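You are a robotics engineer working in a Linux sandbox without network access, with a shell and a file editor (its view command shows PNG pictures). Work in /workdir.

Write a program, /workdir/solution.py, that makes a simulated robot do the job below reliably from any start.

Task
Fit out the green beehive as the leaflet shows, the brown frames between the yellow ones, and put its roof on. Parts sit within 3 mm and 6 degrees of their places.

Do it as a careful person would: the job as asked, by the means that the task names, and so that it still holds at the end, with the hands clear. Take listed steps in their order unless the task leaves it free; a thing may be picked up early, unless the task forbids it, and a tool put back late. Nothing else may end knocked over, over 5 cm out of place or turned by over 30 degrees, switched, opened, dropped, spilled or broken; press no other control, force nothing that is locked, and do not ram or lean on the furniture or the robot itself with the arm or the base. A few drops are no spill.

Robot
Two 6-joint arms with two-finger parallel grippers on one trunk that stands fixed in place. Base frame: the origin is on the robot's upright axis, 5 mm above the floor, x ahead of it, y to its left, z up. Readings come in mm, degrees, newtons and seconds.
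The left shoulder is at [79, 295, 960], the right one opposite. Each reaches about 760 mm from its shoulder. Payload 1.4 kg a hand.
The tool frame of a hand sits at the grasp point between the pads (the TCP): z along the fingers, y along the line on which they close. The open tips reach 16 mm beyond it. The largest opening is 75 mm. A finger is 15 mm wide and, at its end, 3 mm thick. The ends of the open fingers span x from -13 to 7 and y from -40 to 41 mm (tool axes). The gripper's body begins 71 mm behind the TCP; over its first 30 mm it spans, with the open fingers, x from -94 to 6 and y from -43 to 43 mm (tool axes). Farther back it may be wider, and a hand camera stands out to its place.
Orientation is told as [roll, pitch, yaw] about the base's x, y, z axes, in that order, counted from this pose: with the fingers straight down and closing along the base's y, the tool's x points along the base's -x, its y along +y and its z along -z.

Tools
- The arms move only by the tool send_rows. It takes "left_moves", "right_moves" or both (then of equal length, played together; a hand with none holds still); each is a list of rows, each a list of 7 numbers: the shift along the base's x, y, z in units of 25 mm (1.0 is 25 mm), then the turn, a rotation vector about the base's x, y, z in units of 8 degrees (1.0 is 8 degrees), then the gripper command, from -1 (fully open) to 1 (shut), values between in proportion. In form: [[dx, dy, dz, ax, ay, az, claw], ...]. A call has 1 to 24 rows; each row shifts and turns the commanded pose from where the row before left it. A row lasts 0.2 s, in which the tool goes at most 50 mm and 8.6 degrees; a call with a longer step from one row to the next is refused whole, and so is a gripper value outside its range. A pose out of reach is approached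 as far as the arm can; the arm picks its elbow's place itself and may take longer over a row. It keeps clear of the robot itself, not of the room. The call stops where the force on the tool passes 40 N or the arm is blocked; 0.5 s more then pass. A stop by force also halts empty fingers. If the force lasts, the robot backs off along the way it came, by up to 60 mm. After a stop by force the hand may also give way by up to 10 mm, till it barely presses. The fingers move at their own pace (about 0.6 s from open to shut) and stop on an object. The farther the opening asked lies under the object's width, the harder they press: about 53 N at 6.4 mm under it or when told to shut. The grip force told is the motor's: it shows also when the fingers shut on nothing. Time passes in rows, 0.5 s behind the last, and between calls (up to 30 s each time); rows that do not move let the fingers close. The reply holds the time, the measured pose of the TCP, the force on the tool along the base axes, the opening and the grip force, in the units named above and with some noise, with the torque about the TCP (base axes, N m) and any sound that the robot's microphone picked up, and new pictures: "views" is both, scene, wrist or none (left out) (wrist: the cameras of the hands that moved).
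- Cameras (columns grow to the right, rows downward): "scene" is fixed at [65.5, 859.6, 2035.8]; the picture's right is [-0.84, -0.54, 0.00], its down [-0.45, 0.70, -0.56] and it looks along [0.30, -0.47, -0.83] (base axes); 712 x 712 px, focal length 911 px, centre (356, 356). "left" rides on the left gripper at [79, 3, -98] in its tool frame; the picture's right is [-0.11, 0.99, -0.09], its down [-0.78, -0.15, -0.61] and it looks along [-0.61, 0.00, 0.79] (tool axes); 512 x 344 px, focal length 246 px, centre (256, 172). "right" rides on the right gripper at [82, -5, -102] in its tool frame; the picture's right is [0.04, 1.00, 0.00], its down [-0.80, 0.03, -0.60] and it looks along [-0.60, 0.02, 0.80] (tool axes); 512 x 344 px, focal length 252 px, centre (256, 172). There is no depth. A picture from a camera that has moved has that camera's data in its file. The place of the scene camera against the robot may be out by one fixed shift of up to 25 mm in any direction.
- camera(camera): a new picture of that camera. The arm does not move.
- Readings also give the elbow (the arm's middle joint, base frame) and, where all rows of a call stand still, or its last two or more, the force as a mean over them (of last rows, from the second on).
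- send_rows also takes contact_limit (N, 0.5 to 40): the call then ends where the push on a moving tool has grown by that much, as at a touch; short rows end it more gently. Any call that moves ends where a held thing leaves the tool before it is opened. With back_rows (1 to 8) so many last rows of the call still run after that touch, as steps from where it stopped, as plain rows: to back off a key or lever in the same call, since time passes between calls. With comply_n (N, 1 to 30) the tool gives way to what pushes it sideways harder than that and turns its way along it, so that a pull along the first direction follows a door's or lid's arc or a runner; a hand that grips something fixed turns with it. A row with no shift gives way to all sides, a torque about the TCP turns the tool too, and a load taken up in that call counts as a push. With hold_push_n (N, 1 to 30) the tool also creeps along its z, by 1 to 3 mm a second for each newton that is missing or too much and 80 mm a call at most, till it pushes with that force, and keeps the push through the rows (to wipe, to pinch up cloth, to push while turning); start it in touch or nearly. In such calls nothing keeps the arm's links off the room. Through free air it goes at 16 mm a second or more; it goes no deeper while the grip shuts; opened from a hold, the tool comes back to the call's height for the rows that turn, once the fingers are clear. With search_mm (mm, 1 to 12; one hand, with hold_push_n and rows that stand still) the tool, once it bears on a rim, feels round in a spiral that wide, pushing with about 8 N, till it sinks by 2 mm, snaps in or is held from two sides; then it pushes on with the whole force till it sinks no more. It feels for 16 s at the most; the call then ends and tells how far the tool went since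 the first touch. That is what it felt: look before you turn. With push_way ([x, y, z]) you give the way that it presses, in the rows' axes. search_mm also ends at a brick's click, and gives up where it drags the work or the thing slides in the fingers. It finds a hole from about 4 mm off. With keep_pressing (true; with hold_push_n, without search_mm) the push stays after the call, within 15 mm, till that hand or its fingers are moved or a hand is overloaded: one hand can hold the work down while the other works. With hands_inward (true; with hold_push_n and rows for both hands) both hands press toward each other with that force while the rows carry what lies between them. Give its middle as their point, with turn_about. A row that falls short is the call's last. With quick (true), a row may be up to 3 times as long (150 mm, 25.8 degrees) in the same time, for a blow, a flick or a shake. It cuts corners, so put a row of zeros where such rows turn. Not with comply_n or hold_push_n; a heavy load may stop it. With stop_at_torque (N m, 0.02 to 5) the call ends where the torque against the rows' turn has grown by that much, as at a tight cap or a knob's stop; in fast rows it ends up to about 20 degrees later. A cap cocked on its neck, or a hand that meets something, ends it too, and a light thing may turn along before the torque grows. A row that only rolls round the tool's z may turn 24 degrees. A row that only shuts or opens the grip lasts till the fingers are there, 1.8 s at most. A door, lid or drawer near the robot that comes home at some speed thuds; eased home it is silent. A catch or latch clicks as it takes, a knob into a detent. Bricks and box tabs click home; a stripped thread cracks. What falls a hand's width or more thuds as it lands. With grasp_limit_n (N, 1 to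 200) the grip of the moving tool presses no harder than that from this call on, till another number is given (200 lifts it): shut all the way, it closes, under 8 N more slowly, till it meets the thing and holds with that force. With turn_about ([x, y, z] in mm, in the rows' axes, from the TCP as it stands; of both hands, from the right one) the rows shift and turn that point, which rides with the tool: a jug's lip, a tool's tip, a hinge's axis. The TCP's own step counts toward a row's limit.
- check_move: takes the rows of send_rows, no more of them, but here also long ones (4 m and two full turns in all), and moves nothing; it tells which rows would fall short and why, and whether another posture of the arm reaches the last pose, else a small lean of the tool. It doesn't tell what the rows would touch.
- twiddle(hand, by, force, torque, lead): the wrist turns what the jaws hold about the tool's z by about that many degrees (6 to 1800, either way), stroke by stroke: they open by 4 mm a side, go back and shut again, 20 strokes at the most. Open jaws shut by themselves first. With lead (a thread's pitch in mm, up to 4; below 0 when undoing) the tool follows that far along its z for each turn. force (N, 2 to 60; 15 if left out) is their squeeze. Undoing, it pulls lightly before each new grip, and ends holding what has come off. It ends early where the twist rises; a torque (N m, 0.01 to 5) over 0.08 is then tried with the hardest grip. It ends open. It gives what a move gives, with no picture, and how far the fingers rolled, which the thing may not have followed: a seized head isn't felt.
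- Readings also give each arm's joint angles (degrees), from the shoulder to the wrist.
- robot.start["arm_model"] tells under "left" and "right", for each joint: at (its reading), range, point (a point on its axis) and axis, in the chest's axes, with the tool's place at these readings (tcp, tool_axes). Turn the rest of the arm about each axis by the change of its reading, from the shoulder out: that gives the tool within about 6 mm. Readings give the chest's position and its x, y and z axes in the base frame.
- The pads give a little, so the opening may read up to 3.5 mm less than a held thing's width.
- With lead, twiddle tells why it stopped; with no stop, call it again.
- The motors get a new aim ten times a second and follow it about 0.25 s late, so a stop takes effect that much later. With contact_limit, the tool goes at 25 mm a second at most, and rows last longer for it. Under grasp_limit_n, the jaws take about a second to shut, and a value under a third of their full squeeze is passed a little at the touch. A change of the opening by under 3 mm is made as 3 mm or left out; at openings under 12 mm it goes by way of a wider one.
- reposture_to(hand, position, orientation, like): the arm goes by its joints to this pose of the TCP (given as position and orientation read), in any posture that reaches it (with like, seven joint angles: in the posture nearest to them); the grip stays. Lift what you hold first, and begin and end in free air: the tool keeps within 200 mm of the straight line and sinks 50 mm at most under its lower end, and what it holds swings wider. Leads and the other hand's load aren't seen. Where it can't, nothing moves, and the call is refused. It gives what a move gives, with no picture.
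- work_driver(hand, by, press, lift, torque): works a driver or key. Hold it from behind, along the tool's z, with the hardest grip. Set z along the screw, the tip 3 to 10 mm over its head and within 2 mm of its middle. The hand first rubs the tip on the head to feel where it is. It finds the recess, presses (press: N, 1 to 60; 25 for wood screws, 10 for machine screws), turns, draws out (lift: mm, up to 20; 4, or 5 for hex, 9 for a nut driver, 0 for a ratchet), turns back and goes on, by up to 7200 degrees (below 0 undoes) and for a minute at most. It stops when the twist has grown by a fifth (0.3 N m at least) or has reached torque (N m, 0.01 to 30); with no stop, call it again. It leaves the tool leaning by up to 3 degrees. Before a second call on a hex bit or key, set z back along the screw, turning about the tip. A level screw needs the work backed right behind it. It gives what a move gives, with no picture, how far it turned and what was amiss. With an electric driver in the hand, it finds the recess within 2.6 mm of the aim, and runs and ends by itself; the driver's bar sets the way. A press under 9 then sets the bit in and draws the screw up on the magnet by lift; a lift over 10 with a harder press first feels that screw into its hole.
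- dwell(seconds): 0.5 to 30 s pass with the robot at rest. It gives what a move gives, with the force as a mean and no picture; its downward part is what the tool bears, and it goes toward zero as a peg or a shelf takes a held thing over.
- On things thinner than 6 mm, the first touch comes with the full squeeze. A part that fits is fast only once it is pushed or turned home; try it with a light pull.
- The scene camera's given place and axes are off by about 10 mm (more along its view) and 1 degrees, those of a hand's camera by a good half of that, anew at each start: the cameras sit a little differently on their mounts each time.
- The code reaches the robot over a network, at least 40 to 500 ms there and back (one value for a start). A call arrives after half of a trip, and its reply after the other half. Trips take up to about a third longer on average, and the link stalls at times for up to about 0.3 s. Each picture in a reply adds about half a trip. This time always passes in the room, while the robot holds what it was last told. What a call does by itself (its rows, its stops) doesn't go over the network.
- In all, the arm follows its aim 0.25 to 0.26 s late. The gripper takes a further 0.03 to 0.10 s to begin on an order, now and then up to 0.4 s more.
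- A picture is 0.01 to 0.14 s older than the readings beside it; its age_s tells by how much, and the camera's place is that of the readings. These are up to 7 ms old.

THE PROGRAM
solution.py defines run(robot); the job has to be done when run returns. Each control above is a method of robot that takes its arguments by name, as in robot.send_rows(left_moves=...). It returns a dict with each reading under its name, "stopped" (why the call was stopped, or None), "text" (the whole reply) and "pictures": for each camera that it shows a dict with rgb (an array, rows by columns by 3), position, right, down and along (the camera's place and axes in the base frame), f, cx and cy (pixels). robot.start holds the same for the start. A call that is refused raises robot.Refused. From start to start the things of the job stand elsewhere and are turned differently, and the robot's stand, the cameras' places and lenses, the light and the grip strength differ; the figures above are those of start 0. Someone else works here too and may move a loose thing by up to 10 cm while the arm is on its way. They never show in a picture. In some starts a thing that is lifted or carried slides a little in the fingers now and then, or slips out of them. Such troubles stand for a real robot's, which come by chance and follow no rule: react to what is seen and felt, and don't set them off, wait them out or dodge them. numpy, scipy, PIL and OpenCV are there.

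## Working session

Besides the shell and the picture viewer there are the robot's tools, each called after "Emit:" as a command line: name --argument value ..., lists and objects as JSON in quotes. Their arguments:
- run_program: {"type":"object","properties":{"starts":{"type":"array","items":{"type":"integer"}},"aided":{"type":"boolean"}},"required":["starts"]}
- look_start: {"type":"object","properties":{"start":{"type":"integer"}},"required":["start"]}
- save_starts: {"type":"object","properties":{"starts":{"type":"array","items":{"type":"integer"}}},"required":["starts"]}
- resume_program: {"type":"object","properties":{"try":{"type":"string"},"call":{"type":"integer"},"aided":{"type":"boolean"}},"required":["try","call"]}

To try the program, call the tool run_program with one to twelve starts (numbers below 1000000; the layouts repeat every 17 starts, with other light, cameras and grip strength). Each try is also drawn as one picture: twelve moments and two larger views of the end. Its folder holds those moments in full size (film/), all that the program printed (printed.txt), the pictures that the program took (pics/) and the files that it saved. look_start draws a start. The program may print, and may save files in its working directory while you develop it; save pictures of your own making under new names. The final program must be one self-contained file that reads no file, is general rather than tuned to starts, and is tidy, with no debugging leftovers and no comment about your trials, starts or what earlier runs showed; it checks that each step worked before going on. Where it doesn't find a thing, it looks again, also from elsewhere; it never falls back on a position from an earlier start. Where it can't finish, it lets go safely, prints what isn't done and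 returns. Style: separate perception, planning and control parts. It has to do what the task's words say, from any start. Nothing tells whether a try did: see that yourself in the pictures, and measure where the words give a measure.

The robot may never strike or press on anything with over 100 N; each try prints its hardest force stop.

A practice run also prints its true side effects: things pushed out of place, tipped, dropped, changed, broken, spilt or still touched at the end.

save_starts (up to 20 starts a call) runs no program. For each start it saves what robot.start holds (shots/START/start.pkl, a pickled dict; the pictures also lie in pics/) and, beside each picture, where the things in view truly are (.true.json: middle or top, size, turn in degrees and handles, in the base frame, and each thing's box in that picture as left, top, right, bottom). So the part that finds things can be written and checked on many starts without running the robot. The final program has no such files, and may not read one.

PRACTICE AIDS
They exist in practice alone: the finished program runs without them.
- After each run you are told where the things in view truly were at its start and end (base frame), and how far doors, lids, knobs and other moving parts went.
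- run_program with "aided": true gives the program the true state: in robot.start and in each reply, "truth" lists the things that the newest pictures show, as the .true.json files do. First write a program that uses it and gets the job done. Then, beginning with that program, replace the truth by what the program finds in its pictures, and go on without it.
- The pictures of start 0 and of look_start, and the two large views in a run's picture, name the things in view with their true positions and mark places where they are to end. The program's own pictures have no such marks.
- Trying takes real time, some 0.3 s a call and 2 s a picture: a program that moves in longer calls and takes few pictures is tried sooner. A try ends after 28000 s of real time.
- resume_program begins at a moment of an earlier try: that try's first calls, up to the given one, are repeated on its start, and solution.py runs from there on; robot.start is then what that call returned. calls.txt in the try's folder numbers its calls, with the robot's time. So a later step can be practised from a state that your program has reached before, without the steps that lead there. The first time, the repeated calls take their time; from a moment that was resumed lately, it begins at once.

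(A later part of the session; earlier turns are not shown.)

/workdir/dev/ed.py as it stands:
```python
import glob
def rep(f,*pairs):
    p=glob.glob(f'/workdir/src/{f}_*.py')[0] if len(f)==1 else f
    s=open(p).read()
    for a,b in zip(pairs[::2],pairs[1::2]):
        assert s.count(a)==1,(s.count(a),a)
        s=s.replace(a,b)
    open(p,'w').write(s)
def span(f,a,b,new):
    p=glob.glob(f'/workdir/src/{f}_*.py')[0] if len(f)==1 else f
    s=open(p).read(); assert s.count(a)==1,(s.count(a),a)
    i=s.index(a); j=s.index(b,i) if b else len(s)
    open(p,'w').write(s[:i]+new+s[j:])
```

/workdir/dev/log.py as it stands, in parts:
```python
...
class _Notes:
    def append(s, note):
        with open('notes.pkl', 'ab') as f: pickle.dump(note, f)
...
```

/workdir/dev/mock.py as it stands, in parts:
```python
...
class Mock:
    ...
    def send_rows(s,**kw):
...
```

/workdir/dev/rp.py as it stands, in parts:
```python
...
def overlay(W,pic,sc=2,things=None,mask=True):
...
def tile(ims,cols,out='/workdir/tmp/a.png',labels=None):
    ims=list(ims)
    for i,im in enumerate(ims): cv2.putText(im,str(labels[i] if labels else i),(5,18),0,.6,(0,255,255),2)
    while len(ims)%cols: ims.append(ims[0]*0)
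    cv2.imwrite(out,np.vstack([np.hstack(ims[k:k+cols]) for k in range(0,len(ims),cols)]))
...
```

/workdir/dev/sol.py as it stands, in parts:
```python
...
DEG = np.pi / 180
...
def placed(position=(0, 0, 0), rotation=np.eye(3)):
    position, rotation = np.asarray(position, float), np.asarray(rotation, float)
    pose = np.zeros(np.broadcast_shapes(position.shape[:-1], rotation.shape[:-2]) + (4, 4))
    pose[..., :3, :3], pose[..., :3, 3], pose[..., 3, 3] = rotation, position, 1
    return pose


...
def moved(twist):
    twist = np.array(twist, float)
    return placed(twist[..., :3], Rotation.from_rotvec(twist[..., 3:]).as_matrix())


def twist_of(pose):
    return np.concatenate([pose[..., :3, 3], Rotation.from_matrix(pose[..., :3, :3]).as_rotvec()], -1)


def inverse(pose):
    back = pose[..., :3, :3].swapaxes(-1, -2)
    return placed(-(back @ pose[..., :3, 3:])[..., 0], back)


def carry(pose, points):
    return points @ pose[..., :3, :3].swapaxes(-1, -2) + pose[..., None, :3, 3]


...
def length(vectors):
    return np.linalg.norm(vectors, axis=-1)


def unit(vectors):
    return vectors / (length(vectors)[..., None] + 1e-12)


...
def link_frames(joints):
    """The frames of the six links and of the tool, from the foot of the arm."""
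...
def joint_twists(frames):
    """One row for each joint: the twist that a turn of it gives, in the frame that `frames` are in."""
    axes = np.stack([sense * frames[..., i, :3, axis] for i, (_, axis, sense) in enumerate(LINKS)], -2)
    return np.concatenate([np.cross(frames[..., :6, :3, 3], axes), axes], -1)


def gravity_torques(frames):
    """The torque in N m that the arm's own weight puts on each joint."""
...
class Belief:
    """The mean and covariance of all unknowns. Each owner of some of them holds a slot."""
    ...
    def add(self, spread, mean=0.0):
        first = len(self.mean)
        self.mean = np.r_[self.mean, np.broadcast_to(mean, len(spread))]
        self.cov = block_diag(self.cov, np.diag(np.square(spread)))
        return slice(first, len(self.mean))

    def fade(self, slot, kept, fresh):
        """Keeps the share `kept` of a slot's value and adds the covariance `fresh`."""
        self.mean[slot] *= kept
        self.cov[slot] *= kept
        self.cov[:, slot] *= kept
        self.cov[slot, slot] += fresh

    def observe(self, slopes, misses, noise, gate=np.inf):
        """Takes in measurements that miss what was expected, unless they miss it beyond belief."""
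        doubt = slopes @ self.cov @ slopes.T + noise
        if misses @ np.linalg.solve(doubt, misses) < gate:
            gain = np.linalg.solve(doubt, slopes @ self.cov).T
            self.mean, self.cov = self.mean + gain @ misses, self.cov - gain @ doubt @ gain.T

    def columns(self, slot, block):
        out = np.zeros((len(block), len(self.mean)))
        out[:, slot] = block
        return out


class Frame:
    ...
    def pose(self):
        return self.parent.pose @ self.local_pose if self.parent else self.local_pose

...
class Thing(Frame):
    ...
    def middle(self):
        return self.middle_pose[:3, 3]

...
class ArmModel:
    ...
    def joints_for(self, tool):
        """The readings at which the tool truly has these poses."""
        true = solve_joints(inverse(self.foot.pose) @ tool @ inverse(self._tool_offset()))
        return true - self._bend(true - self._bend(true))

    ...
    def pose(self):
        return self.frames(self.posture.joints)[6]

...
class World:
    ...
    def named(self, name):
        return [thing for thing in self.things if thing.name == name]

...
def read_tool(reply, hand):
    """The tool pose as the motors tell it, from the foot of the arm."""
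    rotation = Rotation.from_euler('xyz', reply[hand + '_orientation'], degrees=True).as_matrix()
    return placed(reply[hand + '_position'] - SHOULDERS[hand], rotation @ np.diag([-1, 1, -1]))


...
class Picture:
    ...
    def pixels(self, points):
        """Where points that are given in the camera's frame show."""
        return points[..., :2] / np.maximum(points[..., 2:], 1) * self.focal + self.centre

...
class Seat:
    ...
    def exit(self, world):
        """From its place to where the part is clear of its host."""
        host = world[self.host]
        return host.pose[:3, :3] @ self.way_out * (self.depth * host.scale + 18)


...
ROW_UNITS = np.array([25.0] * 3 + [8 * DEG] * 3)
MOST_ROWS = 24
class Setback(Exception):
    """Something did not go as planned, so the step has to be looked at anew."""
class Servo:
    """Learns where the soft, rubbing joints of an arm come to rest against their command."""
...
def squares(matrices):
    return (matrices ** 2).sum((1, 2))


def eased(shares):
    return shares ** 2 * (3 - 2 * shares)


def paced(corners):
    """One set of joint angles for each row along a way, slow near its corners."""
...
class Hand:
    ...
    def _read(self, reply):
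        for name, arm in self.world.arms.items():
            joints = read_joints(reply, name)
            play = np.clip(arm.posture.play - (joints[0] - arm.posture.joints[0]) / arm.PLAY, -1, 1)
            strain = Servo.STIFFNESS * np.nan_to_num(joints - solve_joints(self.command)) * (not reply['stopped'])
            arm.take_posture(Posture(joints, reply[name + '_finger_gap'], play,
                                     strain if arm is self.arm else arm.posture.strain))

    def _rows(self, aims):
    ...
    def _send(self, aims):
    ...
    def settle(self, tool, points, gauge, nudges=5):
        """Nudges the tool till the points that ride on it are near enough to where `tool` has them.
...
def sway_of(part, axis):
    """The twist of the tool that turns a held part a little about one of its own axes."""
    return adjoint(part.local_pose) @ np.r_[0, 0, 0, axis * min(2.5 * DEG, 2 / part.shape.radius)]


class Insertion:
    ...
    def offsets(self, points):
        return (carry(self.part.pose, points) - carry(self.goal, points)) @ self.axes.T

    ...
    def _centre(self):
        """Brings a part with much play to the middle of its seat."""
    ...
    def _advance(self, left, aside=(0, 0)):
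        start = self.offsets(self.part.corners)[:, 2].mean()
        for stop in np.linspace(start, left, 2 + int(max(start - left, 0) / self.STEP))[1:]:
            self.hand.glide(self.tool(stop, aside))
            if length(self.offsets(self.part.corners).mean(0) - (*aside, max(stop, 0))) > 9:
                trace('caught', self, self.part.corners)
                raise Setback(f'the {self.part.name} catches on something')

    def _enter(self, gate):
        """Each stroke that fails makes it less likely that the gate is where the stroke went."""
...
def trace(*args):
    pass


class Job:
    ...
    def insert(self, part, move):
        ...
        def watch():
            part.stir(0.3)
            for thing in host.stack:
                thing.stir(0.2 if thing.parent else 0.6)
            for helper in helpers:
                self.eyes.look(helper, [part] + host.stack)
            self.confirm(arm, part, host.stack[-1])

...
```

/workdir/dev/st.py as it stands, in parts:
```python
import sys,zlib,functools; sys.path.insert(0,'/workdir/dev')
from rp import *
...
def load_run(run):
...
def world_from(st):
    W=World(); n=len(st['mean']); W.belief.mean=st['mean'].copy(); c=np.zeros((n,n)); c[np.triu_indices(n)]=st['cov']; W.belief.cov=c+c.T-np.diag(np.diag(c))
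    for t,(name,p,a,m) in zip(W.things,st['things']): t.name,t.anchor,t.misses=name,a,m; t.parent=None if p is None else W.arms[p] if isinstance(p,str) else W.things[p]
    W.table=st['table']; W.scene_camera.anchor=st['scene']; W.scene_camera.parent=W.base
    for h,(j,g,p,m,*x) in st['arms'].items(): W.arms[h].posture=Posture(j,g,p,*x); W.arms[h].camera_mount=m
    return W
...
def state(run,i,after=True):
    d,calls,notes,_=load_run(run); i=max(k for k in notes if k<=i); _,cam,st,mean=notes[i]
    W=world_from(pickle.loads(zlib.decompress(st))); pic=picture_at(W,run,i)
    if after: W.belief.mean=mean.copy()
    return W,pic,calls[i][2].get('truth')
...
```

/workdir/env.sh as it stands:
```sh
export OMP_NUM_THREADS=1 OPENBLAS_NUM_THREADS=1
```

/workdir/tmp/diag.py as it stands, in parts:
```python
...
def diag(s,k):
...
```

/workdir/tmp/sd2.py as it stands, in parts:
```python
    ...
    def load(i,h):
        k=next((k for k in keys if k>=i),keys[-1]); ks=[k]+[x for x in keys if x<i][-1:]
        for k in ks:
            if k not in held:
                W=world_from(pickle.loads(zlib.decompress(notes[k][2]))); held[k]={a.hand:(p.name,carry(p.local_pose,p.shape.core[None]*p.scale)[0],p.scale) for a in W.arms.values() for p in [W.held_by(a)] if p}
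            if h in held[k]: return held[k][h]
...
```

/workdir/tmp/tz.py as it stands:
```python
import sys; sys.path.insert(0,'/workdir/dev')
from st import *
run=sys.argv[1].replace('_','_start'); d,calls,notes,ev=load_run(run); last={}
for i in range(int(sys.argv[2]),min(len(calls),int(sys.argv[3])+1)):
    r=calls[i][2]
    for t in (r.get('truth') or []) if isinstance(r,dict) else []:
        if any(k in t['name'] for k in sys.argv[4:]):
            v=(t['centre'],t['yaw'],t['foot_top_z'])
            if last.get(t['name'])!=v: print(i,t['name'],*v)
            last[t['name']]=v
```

View /workdir/tmp/a.png

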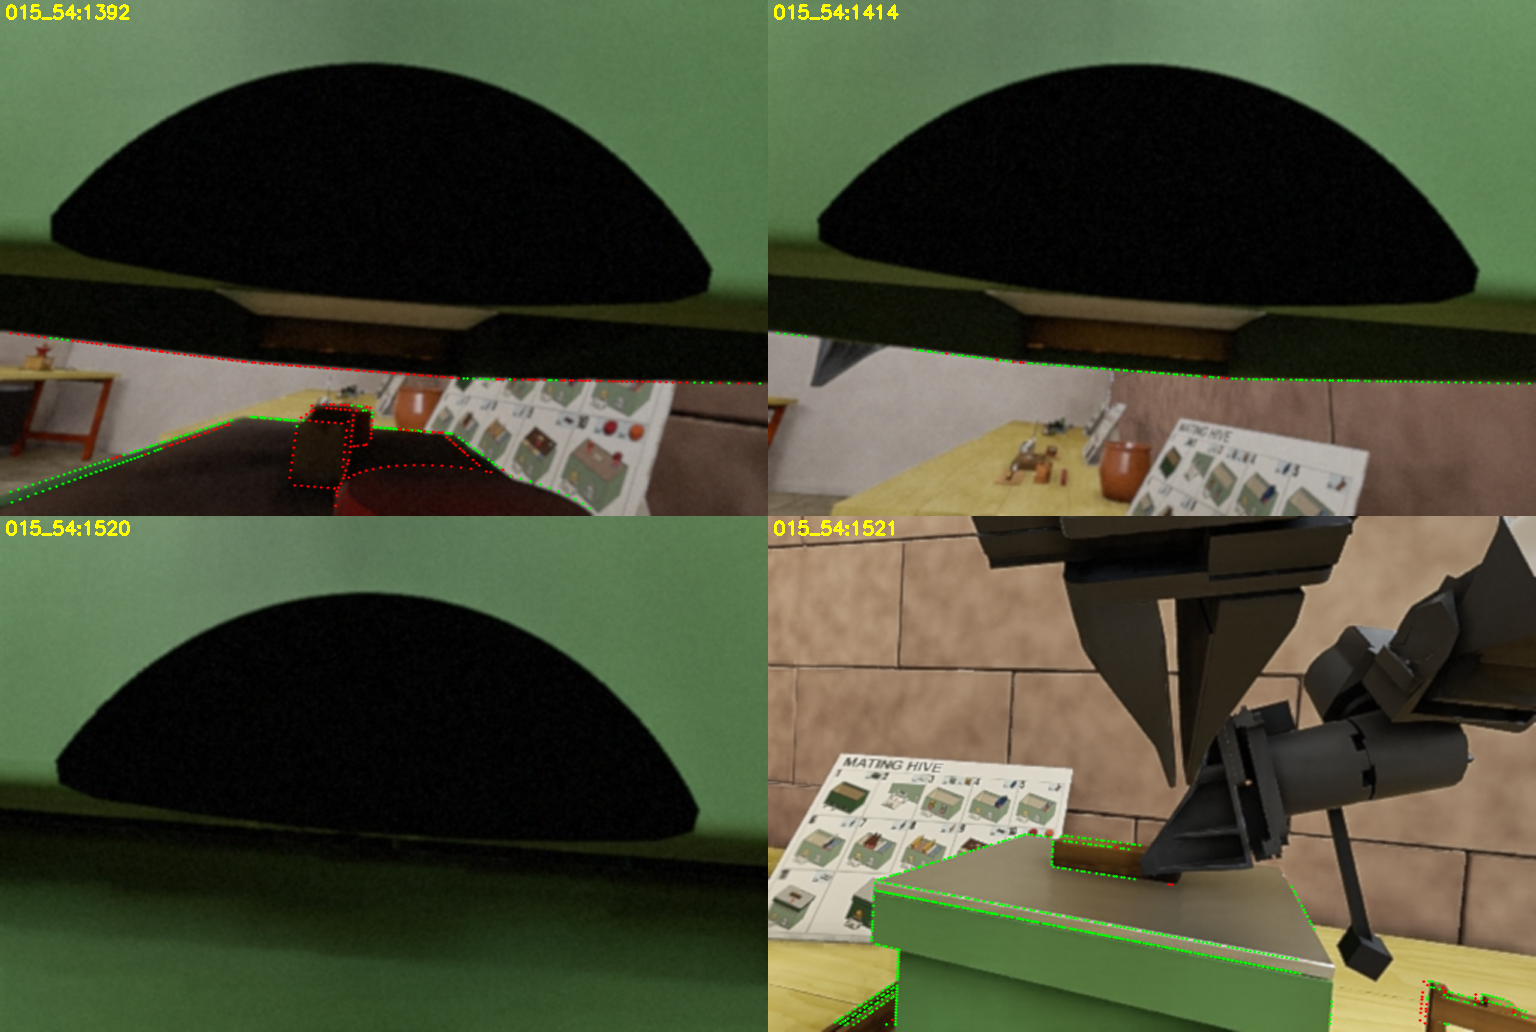

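```bash
cd /workdir; . ./env.sh; cat > tmp/mv.py <<'E'
import sys,glob,pickle,numpy as np
for d in sorted(glob.glob('/workdir/runs/'+sys.argv[1])):
    try: calls=pickle.load(open(d+'/log.pkl','rb'))['calls']
    except Exception: continue
    last={}; out=[]; pos=None; t=0
    for i,(_,_,r) in enumerate(calls):
        if not isinstance(r,dict): continue
        if 'left_position' in r: pos=np.array([r['left_position'],r['right_position']]); t=r['time']
        for x in r.get('truth') or []:
            c=np.array(x['centre']); n=x['name']
            if n in last:
                c0,y0,first=last[n]
                if np.hypot(*(c-c0)[:2])>25 and abs(c[2]-c0[2])<2 and x['foot_top_z'][0]<765 and abs(c[2]-first)<2: out.append(f"{i}/{t:.0f}s {n[-12:]} {c0[:2].round().astype(int)}+{(c-c0)[:2].round().astype(int)} {x['yaw']-y0:.0f}")
            last[n]=(c,x['yaw'],last[n][2] if n in last else c[2])
    print(d.split('/')[-1].replace('start',''),'; '.join(out[:3]))
E
python tmp/mv.py '01[45]_*'
```

```text
014_37 0/0s brood frame [ 552 -231]+[ -18 -115] -180; 0/0s honey frame [ 558 -193]+[ -18 -114] -180; 1/4s honey frame [ 540 -307]+[ 18 114] 180
014_38 0/0s brood frame [ 519 -281]+[-18 -35] 0; 0/0s honey frame [ 466 -385]+[-17 -34] 0; 1/4s honey frame [ 449 -419]+[17 34] 0
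014_39 0/0s brood frame [ 498 -239]+[  -8 -113] 0; 0/0s honey frame [ 496 -277]+[  -9 -112] 0; 1/5s honey frame [ 487 -389]+[  9 112] 0
014_40 0/0s brood frame [ 619 -154]+[17 33] 180; 0/0s honey frame [669 -55]+[17 33] -180; 1/3s honey frame [686 -22]+[-17 -33] 180
014_41 0/0s brood frame [ 513 -360]+[-24 -76] 0; 0/0s honey frame [ 525 -322]+[ -49 -152] 0; 1/3s honey frame [ 476 -474]+[ 49 152] 0
014_42 
014_43 
014_44 0/0s brood frame [ 541 -493]+[-13  36] 0; 0/0s honey frame [ 502 -384]+[-13  36] 0; 1/5s honey frame [ 489 -348]+[ 13 -36] 0
014_45 0/0s brood frame [ 552 -350]+[ -66 -101] 0; 0/0s honey frame [ 530 -384]+[ -66 -101] 180; 1/3s honey frame [ 464 -485]+[ 66 101] -180
014_46 0/0s brood frame [ 607 -185]+[  43 -111] -180; 0/0s honey frame [ 593 -148]+[  42 -111] -180; 1/3s honey frame [ 635 -259]+[-42 111] 180
014_47 0/0s brood frame [575  -5]+[ 77 -81] 0; 0/0s honey frame [601 -32]+[ 76 -80] 0; 1/3s honey frame [ 677 -112]+[-76  80] 0
014_51 0/0s brood frame [667 -84]+[ 26 -30] -180; 0/0s honey frame [ 744 -174]+[ 26 -30] 0; 1/3s honey frame [ 770 -204]+[-26  30] 0
015_52 0/0s brood frame [ 499 -223]+[ 12 -38] 181; 0/0s honey frame [ 535 -336]+[ 12 -37] 0; 1/3s honey frame [ 547 -373]+[-12  37] 0
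015_53 0/0s brood frame [ 483 -332]+[ -29 -162] 0; 0/0s honey frame [ 475 -373]+[-14 -80] 0; 1/3s honey frame [ 461 -453]+[14 80] 0
015_54 0/0s brood frame [ 552 -231]+[ -18 -115] -180; 0/0s honey frame [ 558 -193]+[ -18 -114] -180; 1/3s honey frame [ 540 -307]+[ 18 114] 180
015_55 0/0s brood frame [ 519 -281]+[-18 -35] 0; 0/0s honey frame [ 466 -385]+[-17 -34] 0; 1/3s honey frame [ 449 -419]+[17 34] 0
015_56 0/0s brood frame [ 498 -239]+[  -8 -113] 0; 0/0s honey frame [ 496 -277]+[  -9 -112] 0; 1/5s honey frame [ 487 -389]+[  9 112] 0
015_57 0/0s brood frame [ 619 -154]+[17 33] 180; 0/0s honey frame [669 -55]+[17 33] -180; 1/3s honey frame [686 -22]+[-17 -33] 180
015_58 0/0s brood frame [ 513 -360]+[-24 -76] 0; 0/0s honey frame [ 525 -322]+[ -49 -152] 0; 1/3s honey frame [ 476 -474]+[ 49 152] 0
015_59 
015_60 
015_61 0/0s brood frame [ 541 -493]+[-13  36] 0; 0/0s honey frame [ 502 -384]+[-13  36] 0; 1/3s honey frame [ 489 -348]+[ 13 -36] 0
```

```bash
cd /workdir; . ./env.sh; sed -i "s/if n in last:/if n in last and not any(k in n for k in ('frame','excl','slide','vent')):/; s/t.0f}s {n\[-12:\]}/t:.0f}s {n[-8:]}/" tmp/mv.py; python tmp/mv.py '01[45]_*' | awk 'NF>1' | cut -c1-150; python - <<'E'
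import json,glob,numpy as np
for s in range(17):
    o=[]
    for k in (0,17):
        T={}
        for f in glob.glob(f'/workdir/shots/{s+k}/pics/*.true.json'):
            j=json.load(open(f)); j=j if isinstance(j,list) else j.get('things')
            for t in j: T[t['name']]=t
        for n in T:
            if n.endswith('rack') or n in('hive box','hive body','mating hive','beehive','hive'): t=T[n]; o.append(f"{n[-4:]} {t['centre'][0]:.0f},{t['centre'][1]:.0f}@{t['yaw']:.0f}")
    print(s,*sorted(o))
print(list(T))
E
```

```text
014_37 309/571s cork float [304 218]+[ -8 -66] -1; 310/571s cork float [296 152]+[ -4 -31] 0
014_38 336/587s syrup feeder [603 197]+[-36 -52] -1
015_53 47/113s hive box [ 528 -132]+[ 65 -31] 2
015_54 1041/1598s cell plug [321  -5]+[-42 -77] 5
015_58 939/1544s cell plug [291 -95]+[ 75 -49] 0
0  box 517,131@-81  box 517,132@-81
1  box 589,-38@-102  box 589,-38@-102
2  box 528,-132@-101  box 528,-132@-101
3  box 561,63@-90  box 561,63@-90
4  box 547,-77@-69  box 547,-77@-69
5  box 564,-67@-86  box 564,-68@-86
6  box 520,150@-59  box 520,150@-59
7  box 540,-38@-97  box 540,-38@-97
8  box 554,-62@-106  box 554,-62@-106
9  box 550,-103@-98  box 550,-103@-98
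10  box 526,-90@-105  box 526,-90@-105
11  box 570,-90@-94  box 570,-90@-94
12  box 522,79@-73  box 522,79@-73
13  box 470,195@-70  box 470,195@-70
14  box 539,-72@-85  box 539,-72@-85
15  box 521,-52@-143  box 521,-52@-143
16  box 523,147@-63  box 523,147@-63
['hive box', 'honey frame', 'brood frame', 'queen excluder', 'syrup feeder', 'cork float', 'crown board', 'cell plug', 'feed bung', 'hive roof', 'entrance slide', 'vent slide', 'landing board', 'slide holder']
```

```bash
cd /workdir; . ./env.sh; tmp/t 015_60 60 215 75 | grep -v "lined\|lookout" | head -36; for s in 52 53 54 55 56 57 58 59 61; do awk '/MOVE.*landing/{f=1} /SEATED/{if(f) exit} f && /stroke|lowered|home/{printf "%s %s%s %s | ", $2,$3,$4,$5}' runs/015_start$s/trace.txt | cut -c1-230; echo; done
```

```text
60 lifted [0.1 -0.2 0.1 -0.5 0.2 -0.2] gap 9.6 landi:0.78/92
74 hover 34.0 aim [0. 2.4] [-0.1 2.3 38.9] [0.3 0.1 0.1] max 39.0 hive:0.78
79 stroke [0.8 2.7 35.6] [1.9 -0.5 -0.2] max 36.1 hive:0.78/398 landi:0.74/
82 hover 34.0 aim [-0.2 2.4] [2.0 2.7 38.1] [0.2 -0.4 -0.3] max 38.3 hive:0
88 stroke [1.4 5.0 30.5] [2.1 -0.8 0.6] max 31.3 hive:0.78/383 landi:0.76/8
89 lowered [1.3 2.6 30.6] [0.1 -0.5 0.2] max 30.8 hive:0.78/383 landi:0.76/
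92 home [0.6 4.3 27.4] [-4.6 -0.5 -1.9] max 29.6 hive:0.65/352 landi:0.75/8
95 home [1.8 4.8 28.4] [-4.8 -0.7 -0.9] max 30.0 hive:0.72/353 landi:0.73/8
98 home [1.1 4.6 28.2] [-4.1 -0.8 -1.4] max 29.9 hive:0.73/355 landi:0.73/8
99 SETBACK the landing board does not go home
99 MOVE ('landing board', 'r-2 w11 [-3.2 -21.9 14.8]', 1.4, 'seat')
112 hover 34.0 aim [0. 2.4] [0.5 1.4 40.4] [-0.1 -0.1 -0.3] max 40.6 hive:0
116 stroke [0.6 0.1 35.6] [1.8 -0.5 -0.1] max 36.0 hive:0.79/409 landi:0.76
119 hover 34.0 aim [0.3 2.3] [1.1 1.0 38.9] [0.3 -0.1 -0.2] max 39.0 hive:0
123 stroke [0.5 -0.6 35.6] [1.6 -0.0 -0.0] max 35.9 hive:0.79/408 landi:0.7
126 hover 34.0 aim [-0.1 2.4] [0.3 2.6 38.7] [0.2 0.0 0.1] max 38.8 hive:0.
131 stroke [0.5 -0.4 35.6] [1.3 -0.3 0.1] max 36.0 hive:0.77/408 landi:0.74
134 hover 34.0 aim [-1.1 2.3] [0.1 1.1 40.7] [-0.3 -0.2 0.1] max 40.9 hive:
138 stroke [-0.3 1.5 35.4] [1.9 -0.7 0.4] max 36.0 hive:0.77/409 landi:0.73
141 hover 34.0 aim [1.2 2.6] [0.7 1.6 39.7] [0.2 -0.1 0.1] max 39.7 hive:0.
148 stroke [1.9 -0.3 35.8] [2.0 -0.6 0.0] max 36.2 hive:0.78/405 landi:0.74
151 hover 34.0 aim [-1.7 2.2] [-2.0 2.6 38.7] [0.3 0.1 0.1] max 38.8 hive:0
156 stroke [-0.8 1.9 35.8] [1.4 -0.4 -0.4] max 36.4 hive:0.78/402 landi:0.7
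159 hover 34.0 aim [0. 2.4] [0.5 0.0 40.8] [-0.2 -0.3 0.0] max 40.8 hive:0.
164 stroke [0.6 -0.6 35.5] [1.8 -0.8 0.5] max 36.1 hive:0.78/406 landi:0.74
167 hover 34.0 aim [1.8 3. ] [2.0 3.0 38.8] [0.2 0.1 0.0] max 38.8 hive:0.7
174 stroke [1.1 0.9 35.0] [1.8 -0.5 1.4] max 36.2 hive:0.78/406 landi:0.74/
177 hover 34.0 aim [-1.7 2.4] [-1.7 2.7 39.4] [-0.2 -0.0 0.2] max 39.6 hive
184 stroke [0.7 1.9 35.3] [1.6 -1.4 0.8] max 36.1 hive:0.77/402 landi:0.73/
185 SETBACK the landing board does not go in
185 MOVE ('landing board', 'r-2 w11 [-3.3 -21.8 14.9]', 4.6, 'seat')
198 hover 33.9 aim [0. 2.4] [-0.7 2.5 40.5] [-0.0 0.1 0.1] max 40.6 hive:0.
204 stroke [2.7 5.0 30.7] [1.8 -0.4 0.6] max 31.4 hive:0.78/379 landi:0.66/
205 lowered [2.4 3.8 30.9] [0.1 -0.9 0.2] max 31.0 hive:0.78/379 landi:0.66
208 home [1.4 5.1 28.2] [-4.5 -0.4 -1.5] max 30.1 hive:0.72/353 landi:0.70/
211 home [1.8 5.0 28.7] [-4.1 -0.7 -0.9] max 30.1 hive:0.73/346 landi:0.71/
stroke [0.43.1 29.8] | lowered [0.8-0.1 27.9] | home [0.4-0.0 4.4] | home [-0.40.1 0.9] | 

stroke [-0.23.3 30.9] | lowered [0.10.4 29.1] | home [0.00.3 1.2] | 

stroke [0.72.0 29.0] | lowered [-0.20.3 28.1] | home [0.1-0.2 2.5] | home [0.4-0.2 0.4] | 

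stroke [-0.84.2 30.2] | stroke [-0.72.1 29.2] | lowered [0.70.3 27.4] | home [-0.90.4 4.1] | home [0.00.3 0.3] | 

stroke [-0.53.3 28.2] | lowered [-0.2-0.0 27.4] | home [-0.2-0.1 1.3] | 

stroke [-0.51.6 27.6] | lowered [0.10.6 27.8] | home [-0.1-0.2 2.4] | home [0.0-0.2 0.4] | 

stroke [-0.44.1 30.0] | lowered [0.00.2 27.7] | home [0.10.1 1.4] | 

stroke [-0.44.0 30.8] | lowered [0.10.3 29.1] | home [0.10.0 3.2] | home [-0.20.1 0.4] | 

stroke [-0.41.0 29.4] | lowered [1.10.5 27.3] | home [0.1-0.2 3.0] | home [0.1-0.1 0.6] | 
```

```bash
cd /workdir; . ./env.sh; python tmp/tz.py 015_60 73 98 landing | awk '{print $1,$4,$5,$6,$8,$9}' | tr '\n' ';'; python tmp/tz.py 015_60 73 74 box; python tmp/tz.py 015_60 300 305 landing; cat > tmp/zoom.py <<'E'
import sys; sys.path.insert(0,'/workdir/dev')
from st import *
name=sys.argv[1]; R=float(sys.argv[2]); ims=[]
for a in sys.argv[3:]:
    run,i=a.split(':'); W,pic,_=state(run.replace('_','_start'),int(i))
    t=min(W.named(name),key=lambda t:min(length(t.middle-a.pose[:3,3]) for a in W.arms.values())); s=carry(inverse(pic.pose),t.middle[None]); p=pic.pixels(s)[0]; r=R*pic.focal/s[0,2]; sc=min(190/r,9)
    im=overlay(W,pic,sc,mask=False); im=cv2.copyMakeBorder(im,400,400,400,400,0); c=((p+.5)*sc).astype(int)
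    if isinstance(pic.carrier,ArmModel): c=(pic.size*sc).astype(int)-c
    c=np.clip(c,-200,pic.size*sc+200).astype(int)+400; ims.append(im[c[1]-190:c[1]+190,c[0]-190:c[0]+190].copy())
tile(ims,min(4,len(ims)),labels=sys.argv[3:])
E
python tmp/zoom.py "landing board" 60 015_60:87 015_60:88 015_60:91 015_60:92
```

```text
73 [436.0, -32.0, 768.0] [754.0, 782.0];75 [435.0, -32.0, 766.0] [752.0, 781.0];76 [439.0, -33.0, 768.0] [752.0, 783.0];80 [436.0, -34.0, 768.0] [754.0, 783.0];83 [435.0, -33.0, 768.0] [754.0, 782.0];84 [436.0, -33.0, 768.0] [754.0, 782.0];85 [444.0, -35.0, 770.0] [754.0, 786.0];89 [444.0, -34.0, 769.0] [754.0, 784.0];90 [449.0, -34.0, 771.0] [757.0, 784.0];93 [453.0, -35.0, 771.0] [757.0, 785.0];96 [462.0, -36.0, 771.0] [757.0, 784.0];73 hive box [550.0, -103.0, 824.0] -98.0 [749.0, 900.0]
300 landing board [511.0, -41.0, 769.0] -99.0 [757.0, 781.0]
```

View /workdir/tmp/a.png

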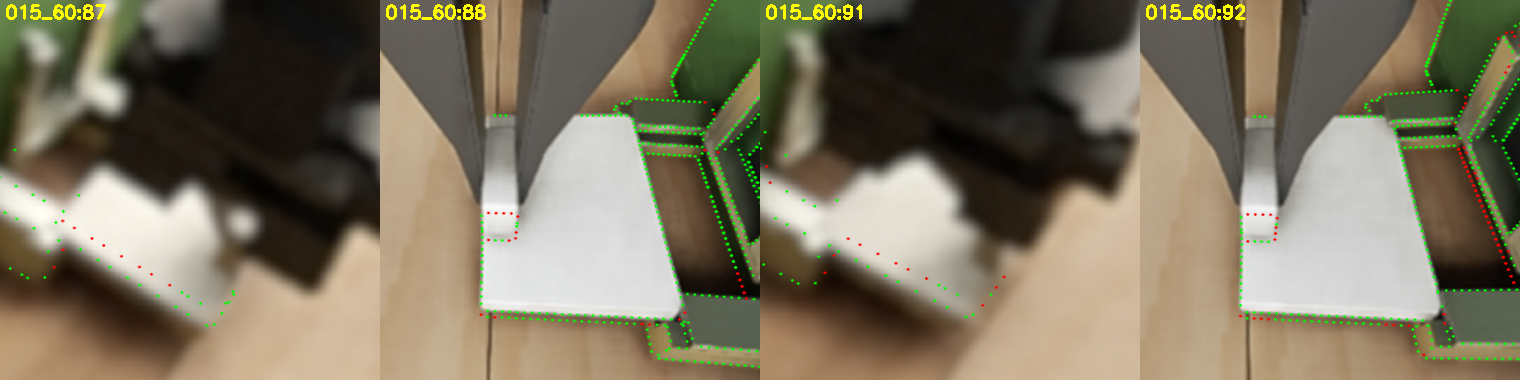

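```bash
cd /workdir; . ./env.sh; cat > tmp/hb.py <<'E'
import sys; sys.path.insert(0,'/workdir/dev')
from st import *
run=sys.argv[1].replace('_','_start'); d,calls,notes,ev=load_run(run); name=sys.argv[4]
for i in sorted(notes):
    if int(sys.argv[2])<=i<=int(sys.argv[3]):
        W=world_from(pickle.loads(zlib.decompress(notes[i][2]))); W.belief.mean=notes[i][3]; p=W[name]
        t=[x for x in calls[i][2]['truth'] if name in x['name']]
        if not t: continue
        t=t[0]; c=carry(p.pose,p.corners)[:,2]; tab=min(x['foot_top_z'][0] for x in calls[0][2]['truth'])
        print(i,notes[i][1][0],'held' if isinstance(p.parent,ArmModel) else '',(W.belief.mean[p.slot]/[1,1,1,DEG,DEG,DEG]).round(1),'z',c.min().round(1),c.max().round(1),'true',np.array(t['foot_top_z'])-tab,round(p.scale,3),t['size'] if i==min(notes) else '')
print(t)
E
python tmp/hb.py 015_60 50 89 "landing board"
```

```text
51 r  [ 1.   0.4  0.   0.   0.  -0.7] z 0.0 22.3 true [ 0. 23.] 1.052 
53 r  [ 1.1  0.4  0.   0.   0.  -0.7] z 0.0 22.3 true [ 0. 23.] 1.052 
55 r  [ 1.1  0.4  0.   0.   0.  -0.7] z 0.0 22.3 true [ 0. 23.] 1.052 
60 r held [ 0.4 -0.  -0.1 -0.5 -0.4  0.2] z 36.0 59.6 true [36. 60.] 1.052 
63 r held [ 0.4 -0.  -0.1 -0.5 -0.4  0.2] z 45.7 70.9 true [45. 72.] 1.052 
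66 r held [ 0.3 -0.1  0.  -0.7 -0.1  0.3] z 8.3 32.6 true [ 8. 34.] 1.052 
70 l held [ 2.5 -0.2  2.4 -0.6  0.2  0.4] z 10.6 35.4 true [ 8. 34.] 1.052 
71 r held [ 2.3 -0.4  1.5 -1.2  1.6  0.8] z 9.1 35.0 true [ 8. 34.] 1.052 
73 l held [ 2.3 -0.4  1.5 -1.1  1.6  0.7] z 8.0 32.6 true [ 5. 33.] 1.052 
74 r held [ 2.4 -0.4  1.6 -1.   1.6  0.8] z 7.8 32.5 true [ 5. 33.] 1.052 
78 l held [ 2.5 -0.5  1.6 -0.9  1.5  0.8] z 6.2 32.9 true [ 3. 34.] 1.052 
79 r held [ 2.5 -0.5  1.7 -0.9  1.6  0.8] z 6.5 33.2 true [ 3. 34.] 1.051 
81 l held [ 2.6 -0.5  1.8 -0.8  1.6  0.8] z 8.4 33.3 true [ 5. 34.] 1.051 
82 r held [ 2.5 -0.5  1.7 -0.9  1.6  0.8] z 8.2 33.1 true [ 5. 34.] 1.051 
87 l held [ 2.5 -0.5  1.7 -0.9  1.6  0.8] z 8.9 36.2 true [ 5. 37.] 1.051 
88 r held [ 2.5 -0.5  1.7 -0.9  1.6  0.8] z 8.8 35.9 true [ 5. 37.] 1.051 
{'name': 'landing board', 'centre': [444.0, -35.0, 770.0], 'size': [74.0, 55.0, 23.0], 'yaw': -98.0, 'tilt': 6, 'foot_top_z': [754.0, 786.0]}
```

```bash
cd /workdir; . ./env.sh; grep -H "HEARD" runs/01[2-5]_*/trace.txt | grep -v "out of reach" | sed 's/runs.//; s/.trace.txt//; s/HEARD.STOPPED//' | cut -c1-90 | head -20; tmp/t 013_2 560 590 90 | tail -4;  tmp/t 012_4 140 168 90 | tail -4; cat tmp/rel.py | head -30
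```

```text
012_start4:166  None stopped in row 7 (right hand): the held thing left the tool; the comm
013_start2:588  None stopped in row 8 (right hand): the held thing left the tool; the comm
015_start52:1647  thud, thud, thud None
585 lined [-0.3 -1.5] [-0.9 -0.8 32.0] [0.2 -0.0 -0.2] max 32.2 
587 stroke [-1.0 0.6 23.3] [-0.1 -0.6 -0.3] max 23.5 hive:0.81/347 brood:0.77/26
588 HEARD/STOPPED None stopped in row 8 (right hand): the held thing left the tool; the co
589 SETBACK the right arm was stopped: stopped in row 8 (right hand): the held thing left 
160 SETBACK the landing board does not go in
160 MOVE ('landing board', 'r29 w31 [0.2 -20.4 17.5]', 5.9, 'table')
166 HEARD/STOPPED None stopped in row 7 (right hand): the held thing left the tool; the co
167 SETBACK the right arm was stopped: stopped in row 7 (right hand): the held thing left 
import sys; sys.path.insert(0,'/workdir/dev')
from st import *
N={'hive':'hive box','roof':'hive roof','feeder':'syrup feeder','float':'cork float','excluder':'queen excluder'}
out={}
for d in sorted(glob.glob('/workdir/runs/'+sys.argv[1].replace('_','_start'))):
    L=pickle.load(open(d+'/log.pkl','rb')); T={}
    for l in open(d+'/trace.txt'):
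        if 'SEATED' in l:
            i=int(l.split()[0]); name=l.split('SEATED ')[1].split(' [')[0]; tr=sum([L['calls'][k][2].get('truth') or [] for k in (i,i-1)],[])
            H=[t for t in tr if t['name']=='hive box']; P=[t for t in tr if t['name']==N.get(name,name)]
            if H and P:
                H=H[0]; sc=H['size'][0]/246; rel=[turned(2,-H['yaw']*DEG)[:3,:3]@(np.array(p['centre'])-(*H['centre'][:2],H['foot_top_z'][0]))/sc+SHAPES['hive'].middle*(1,1,0) for p in P]
                es=[(r-SHAPES[name].middle-np.array(s.place)-(np.array([x for x in SEATS if x.part==s.host][0].place) if s.host!='hive' else 0)) for r in rel for s in SEATS if s.part==name]
                out.setdefault(name,[]).append(d.split('start')[1]+str(min(es,key=length).round(1))+'b'+l.split(name)[1].split(']')[0].rsplit(' ',3)[0][1:]+']')
for k,v in out.items(): print(k,' '.join(v).replace('  ',' ').replace('[ ','['))
```

```bash
cd /workdir; cat tmp/s6.py | cut -c1-220; cat tmp/sd2.py | cut -c1-200
```

```text
from s4 import *
from scipy.optimize import minimize
for rows in D.values():
    for e in rows:
        P=link_frames(np.nan_to_num(e['path']))[:,6,:3,3]; e['st']=st=length(np.diff(P,axis=0)); e['n']=(st>1e-3).sum()
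        dq=e['q']-e['q0']; w=np.sign(e['path'][-1]-e['path'][max(0,len(e['path'])-5)])
        if e['kind']=='nudge': w=np.sign(dq)
        e['w']=w; e['went']=dq*w>(np.array([.2,.3,.3,.4,.3,.3]) if e['kind']=='nudge' else 1.)*DEG
P1=dict(fs=.12,ss=.1,sw=.03,s0=.003,row=.15,call=.1,rel=.005,rrow=.005,rcall=.005,keep=.01,keepc=.01,wp=.2,wr=.03,ws=.3,lf=.1,lfw=0.03,lfl=1.,j1=.07,j2=.13,j3=.15,j4=.2,j5=.13,j6=.13,F1=.37,F2=.25,F3=.21,F4=.095,F5=.085,
def nll(P,keys,show=False):
    P=SimpleNamespace(**{**P1,**P}); jerk=np.array([P.j1,P.j2,P.j3,P.j4,P.j5,P.j6])*DEG; Fr=np.array([P.F1,P.F2,P.F3,P.F4,P.F5,P.F6]); tot=0; cnt=0; nu=6
    for key in keys:
        B=Belief(); fr=B.add(np.full(6,P.fs),1); sag=B.add(np.full(6,P.ss*DEG),np.array([0,.13,.1,0,0,0])*DEG); off=B.add([.1]*3+[.05*DEG]*3); wt=B.add([0]); load=None
        for e in D[key]:
            name=e['load'] and e['load'][0]
            if name!=load: w0=HANDLING[name].weight*1.25 if name else 0; B.fade(wt,0,(P.ws*w0)**2); B.mean[wt]=w0; load=name
            way=min(e['way'],1); B.fade(sag,1,np.eye(6)*(way*P.sw**2+P.s0**2)*DEG**2); B.fade(fr,1,np.eye(6)*way*P.fw**2); n=np.minimum(e['st']/P.sat,1)@np.minimum(e['st']/P.sat,1)
            B.fade(off,np.exp(-P.keep*n-P.keepc),np.diag([n*P.row**2+P.call**2+P.rel**2*e['st']@e['st']]*3+[(n*P.rrow**2+P.rcall**2)*DEG**2]*3))
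            if e['stop']: break
            c=e['path'][-1]; use=e['went']
            if e['kind']=='touch' or not np.isfinite(c).all() or not use.any(): continue
            lag=(Fr+np.array([P.lf]*3+[P.lfw]*3)*np.abs(e['tg']+P.lfl*e['lev']*B.mean[wt]))/K*(P.nf if e['kind']=='nudge' else 1)
            H=np.c_[-np.diag(e['w']*lag),np.eye(6),e['Ji'],e['lev']/K][use]; S=np.c_[np.diag(jerk),e['Ji']*([P.wp]*3+[P.wr*DEG]*3)][use]; R=S@S.T; miss=(e['q']-c)[use]-H@B.mean
            C=H@B.cov@H.T+R; d2=miss@np.linalg.solve(C,miss); k=use.sum(); tot+=.5*np.linalg.slogdet(C/DEG**2)[1]+(nu+k)/2*np.log1p(d2/nu); cnt+=k
            B.observe(H,miss,R*max(1,(nu+d2)/(nu+k)))
    return tot/cnt
if __name__=='__main__':
    keys=[k for k in D if k[0]>'015'][:14]; P=dict(P1); best=nll(P,keys); print(best)
    for f in (2,2,1.4):
        for k in P1:
            g=f if k[0]!='F' and k not in('nf','lf') else f**.15 if k[0]!='j' else f
            g=g**.4 if k[0]=='j' else g
            for m in (g,1/g):
                v=nll({**P,k:P[k]*m},keys)
                if v<best: best=v; P[k]*=m; break
        print(round(best,4),{k:round(v,4) for k,v in P.items()},flush=True)
import sys; sys.path.insert(0,'/workdir/dev'); sys.path.insert(0,'/workdir/tmp')
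from st import *
from sd import table
OUT={}
for d in sorted(glob.glob('/workdir/runs/'+sys.argv[1])):
    run=d.split('runs/')[1]; _,calls,notes,ev=load_run(run); load_run.cache_clear(); keys=sorted(notes); held={}
    def load(i,h):
        k=next((k for k in keys if k>=i),keys[-1]); ks=[k]+[x for x in keys if x<i][-1:]
        for k in ks:
            if k not in held:
                W=world_from(pickle.loads(zlib.decompress(notes[k][2]))); held[k]={a.hand:(p.name,carry(p.local_pose,p.shape.core[None]*p.scale)[0],p.scale) for a in W.arms.values() for p in [W.held_b
            if h in held[k]: return held[k][h]
    ev=sorted(ev,key=lambda e:e[0]); nud={e[0]:e for e in ev if e[1]=='nudge'}; oth=[e for e in ev if e[1]!='nudge']
    T=table(d)
    for h in SIDES:
        rows=[]
        for e in T:
            if e['h']!=h or not e['moved']: continue
            i=e['i']; nxt=next((x[1].split()[0] for x in oth if x[0]>=i and x[0]-i<7),'')
            still=len(e['path'])==6 and np.abs(e['path'][2]-e['path'][-1]).max()<1e-4
            kind='nudge' if i in nud and nxt!='centred' else 'touch' if nxt in('stroke','home','centred','lowered','caught') or still or len(e['path'])==25 else 'free'
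            rows.append(dict(i=i,kind=kind,q0=e['q0'],q=e['q'],path=e['path'],stop=e['stop'],load=load(i,h) if e['grip']>8 else None,t=e['t'],want=nud[i][4] if i in nud else None))
        OUT[run,h]=rows
pickle.dump(OUT,open(sys.argv[2],'wb'))
import collections; print(collections.Counter(r['kind'] for v in OUT.values() for r in v))
```

```bash
cd /workdir/dev; python - <<'E'
from ed import rep, span
span('g','    FRICTION = np.array([0.38','def squares(','''    FRICTION = np.array([0.35, 0.19, 0.19, 0.086, 0.089, 0.074])  # N m
    LOAD_FRICTION = np.array([0.1, 0.1, 0.1, 0.03, 0.03, 0.03])
    JERK = np.array([0.06, 0.1, 0.09, 0.16, 0.12, 0.12]) * DEG
    AIMING_ERROR = 0.7
    DRIFT = np.diag([1, 1, 1, 0.15 * DEG, 0.15 * DEG, 0.15 * DEG]) ** 2

    def __init__(self):
        self.belief = Belief()
        self.friction = self.belief.add(np.full(6, 0.08), 1)
        self.sag = self.belief.add(np.full(6, 0.06 * DEG), np.array([0, 0.13, 0.1, 0, 0, 0]) * DEG)
        self.drift = self.belief.add(np.zeros(6))
        self.weight = self.belief.add([0])
        self.load_middle = np.zeros(3)

    def bear(self, weight, middle=(0, 0, 0)):
        self.belief.fade(self.weight, 0, (0.25 * weight) ** 2)
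        self.belief.mean[self.weight], self.load_middle = weight, np.asarray(middle, float)

    def let_drift(self, amount):
        """The robot's aim wanders off the sum of the rows, here by about so many mm."""
        self.belief.fade(self.drift, 1, self.DRIFT * amount ** 2)

    @staticmethod
    def _turns_for_tool(frames):
        """In columns: the turns of the joints that shift the tool along each axis, and turn it about each."""
        return np.linalg.pinv(joint_twists(placed(-frames[6, :3, 3]) @ frames).T)

    @classmethod
    def scatter(cls, joints):
        """In columns: the chance errors with which a move ends, as turns of the joints."""
        return np.c_[np.diag(cls.JERK), cls.AIMING_ERROR * cls._turns_for_tool(link_frames(joints))[:, :3]]

    def _slopes(self, joints, ways):
        frames = link_frames(joints)
        levers = joint_twists(frames) @ np.r_[-Z, np.cross(Z, carry(frames[6], self.load_middle[None])[0])] / 1e3
        loads = np.abs(gravity_torques(frames) + levers * self.belief.mean[self.weight])
        lags = ways * (self.FRICTION + self.LOAD_FRICTION * loads) / self.STIFFNESS
        return np.c_[-np.diag(lags), np.eye(6), self._turns_for_tool(frames), levers / self.STIFFNESS]

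    def aim(self, joints, ways, push):
        """The command that brings the joints, turning in these ways, to these angles and pushes the load down."""
        slopes = self._slopes(joints, ways)
        return joints - slopes @ self.belief.mean + slopes[:, self.weight] @ [push]

    def learn(self, joints, aim, ways):
        """Takes in where the joints that have turned in these ways through free air have come to rest."""
        belief, went = self.belief, ways != 0
        slopes, scatter = self._slopes(joints, ways)[went], self.scatter(joints)[went]
        misses, noise = (joints - aim)[went] - slopes @ belief.mean, scatter @ scatter.T
        surprise = misses @ np.linalg.solve(slopes @ belief.cov @ slopes.T + noise, misses)
        belief.observe(slopes, misses, noise * max(1, (6 + surprise) / (6 + went.sum())))


''')
span('g','    def _send(self, aims):','    def settle(','''    def _send(self, aims):
        rows, poses = self._rows(np.vstack([aims, aims[-1]]))
        self.servo.let_drift(np.hypot(0.1, 0.004 * np.linalg.norm(rows[:, :3] * ROW_UNITS[:3])))
        for some in np.array_split(np.arange(len(rows)), -(-len(rows) // MOST_ROWS)):
            reply = self.robot.send_rows(**{self.name + '_moves': rows[some].tolist()})
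            self.command = moved(twist_of(poses[some[-1]]))
            self._read(reply)
            if reply['stopped'] or any('out of reach' in key for key in reply):
                self._start_afresh(reply)
                raise Setback(f"the {self.name} arm was stopped: {reply['stopped'] or 'out of reach'}")

    def _start_afresh(self, reply):
        """After a stop the robot's commanded pose is unknown, so it is set to where the tool is."""
        self.command = read_tool(reply, self.name)
        self.servo.let_drift(2)
        with suppress(self.robot.Refused):
            self._read(self.robot.reposture_to(hand=self.name, position=reply[self.name + '_position'],
                                               orientation=reply[self.name + '_orientation']))

    def follow(self, path, free=False, urge=0.0, pushes=0.0):
        """Goes through rows of joint angles, through `free` air or not.

        Each joint is led ahead by what its friction, give and play take; a sudden step needs less of that.
        """
        if not np.isfinite(path).all():
            raise Setback(f'the {self.name} arm does not reach')
        before, lead = self.joints, 1 if len(path) > 1 else 0.85
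        aims, ways, marks, last_turns = [], np.zeros(6), before, before
        for joints, push in zip(path, np.broadcast_to(pushes, len(path))):
            going = np.abs(joints - marks) > 0.7 * Servo.JERK
            last_turns = np.where(going & ((joints - marks) * ways < 0), marks, last_turns)
            ways, marks = np.where(going, np.sign(joints - marks), ways), np.where(going, joints, marks)
            aim = self.servo.aim(joints, lead * ways, push)
            aim += self.arm.GIVE * (self.arm.posture.strain - Servo.STIFFNESS * (joints - aim))
            aim[0] += abs(ways[0]) * (ways[0] + self.arm.posture.play) * self.arm.PLAY
            aims.append(aim + ways * urge)
        self._send(np.array(aims))
        if free:
            went = self.joints - last_turns
            sure = np.abs(went) > np.where(last_turns == before, 0.5 * Servo.JERK, 0.8 * DEG)
            self.servo.learn(self.joints, aims[-1], lead * np.where(sure, np.sign(went), ways * (last_turns == before)))

    def swing(self, corners):
        """Goes through free air by way of some postures."""
        self.follow(paced([self.joints, *corners]), free=True)

    def glide(self, tool, free=True):
        """Goes straight to a tool pose."""
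        step = twist_of(inverse(self.arm.pose) @ tool)
        count = 4 + int(max(length(step[:3]) / 9, length(step[3:]) / (3 * DEG)))
        self.follow(self.arm.joints_for(self.arm.pose @ moved(step * eased(np.linspace(0, 1, count)[1:, None]))), free)

    def wriggle(self, tool, sway, push=0.0):
        """Goes to a tool pose, swaying by a twist so that a held part does not wedge. A push swells and fades."""
        shares = np.linspace(0, 1, MOST_ROWS)[1:]
        twists = np.outer(shares, twist_of(inverse(self.arm.pose) @ tool)) + np.outer(np.sin(8 * np.pi * shares), sway)
        self.follow(self.arm.joints_for(self.arm.pose @ moved(twists)),
                    pushes=push * np.interp(shares, (0, 0.5, 0.75, 0.95), (0, 1, 1, 0)))

''')
rep('g',"0.8 * Servo.JERK))[None], urge)","0.8 * Servo.JERK))[None], True, urge)",
"np.linspace(0, rest, 4)[1:], urge)","np.linspace(0, rest, 4)[1:], urge=urge)",
"self.hand.glide(self.tool(offsets[:, 2].mean() - 1, (0, -2)))","self.hand.glide(self.tool(offsets[:, 2].mean() - 1, (0, -2)), free=False)",
"self.hand.glide(self.tool(stop, aside))","self.hand.glide(self.tool(stop, aside), free=stop > 0)")
span('g','''    def run(self):
        self.watch()''','    def _centre(','''    def run(self):
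        if not self.seat.has_taken(self.part, self.hand.world):
            for gate in self.seat.gates:
                self._enter(gate)
        self._go_home()
        self._centre()

    def withdraw(self):
        way_out = self.seat.exit(self.hand.world)
        done = self.offsets(self.part.corners)[:, 2].min()
        pull_out(self.hand, self.part, unit(way_out) * max(length(way_out) - done, 0), self.seat.guided)

    def _go_home(self):
        """The push grows as far as the seat bears it, unless it only shoves the hive along."""
        hive = self.hand.world['hive']
        place = hive.middle
        for push in [None] * (not self.seat.guided) + list(self.seat.pushes):
            if push is None:
                self._advance(-1.5)
            else:
                self.hand.wriggle(self.tool(-2.5), sway_of(self.part, self.own_axes[1]), push)
            self.watch()
            trace(f'home {push}', self, self.part.corners)
            left = self.offsets(self.part.corners)[:, 2]
            if left.mean() + left.min() < 2.6:
                return
            if length(hive.middle - place) > 8:
                break
        raise Setback(f'the {self.part.name} does not go home')

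''')
rep('g','''class Insertion:''','''def pull_out(hand, part, way, guided):
    tool = placed(way) @ hand.arm.pose
    if guided:
        hand.wriggle(tool, sway_of(part, Z))
    else:
        hand.glide(tool)


class Insertion:''')
span('c','    def observe(self','    def columns(','''    def observe(self, slopes, misses, noise):
        """Takes in measurements, told by how much they miss what was expected."""
        doubt = slopes @ self.cov @ slopes.T + noise
        gain = np.linalg.solve(doubt, slopes @ self.cov).T
        self.mean, self.cov = self.mean + gain @ misses, self.cov - gain @ doubt @ gain.T

''')
E
cd ..; grep -n "sway_of" src/*.py; python - <<'E'
import pickle
for r,i in(('013_start2',588),('012_start4',166)):
    C=pickle.load(open(f'/workdir/runs/{r}/log.pkl','rb'))['calls']
    for k in range(i-6,i+3):
        c=C[k][2]
        if isinstance(c,dict) and 'right_finger_gap' in c: print(k,C[k][0],round(c['time']),c['right_finger_gap'],c['right_grip_force'],c['right_position'],[ (t['centre'],t['tilt']) for t in c.get('truth') or [] if t['name'] in(('brood frame',) if r<'012_t' and 0 or r>'013' else ('landing board',))])
E
```

```text
src/g_control.py:224:def sway_of(part, axis):
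src/g_control.py:232:        hand.wriggle(tool, sway_of(part, Z))
src/g_control.py:289:                self.hand.wriggle(self.tool(-2.5), sway_of(self.part, self.own_axes[1]), push)
src/h_job.py:229:        hand.glide(placed(lift) @ arm.pose, sway_of(part, Z) if 'slide' in part.name else None)
582 send_rows 699 18.9 53.2 [542.2, -111.7, 905.0] [([545.0, -111.0, 850.0], 1), ([454.0, -494.0, 812.0], 0)]
583 send_rows 700 18.9 53.0 [542.1, -111.2, 906.5] [([545.0, -110.0, 851.0], 1), ([454.0, -494.0, 812.0], 0)]
584 send_rows 701 18.9 53.1 [542.4, -110.9, 909.0] [([545.0, -110.0, 853.0], 1), ([454.0, -494.0, 812.0], 0)]
585 send_rows 702 18.9 52.8 [541.9, -111.1, 908.1] [([545.0, -111.0, 853.0], 1), ([454.0, -494.0, 812.0], 0)]
586 send_rows 704 18.9 53.0 [543.0, -111.4, 899.0] [([545.0, -111.0, 845.0], 1), ([454.0, -494.0, 812.0], 0)]
588 send_rows 706 0.0 40.7 [545.2, -111.0, 950.4] [([549.0, -110.0, 820.0], 2), ([454.0, -494.0, 812.0], 0)]
589 reposture_to 706 0.0 41.1 [545.4, -111.3, 949.7] [([549.0, -111.0, 820.0], 0), ([454.0, -494.0, 812.0], 0)]Traceback (most recent call last):
  File "<stdin>", line 5, in <module>
IndexError: list index out of range
```

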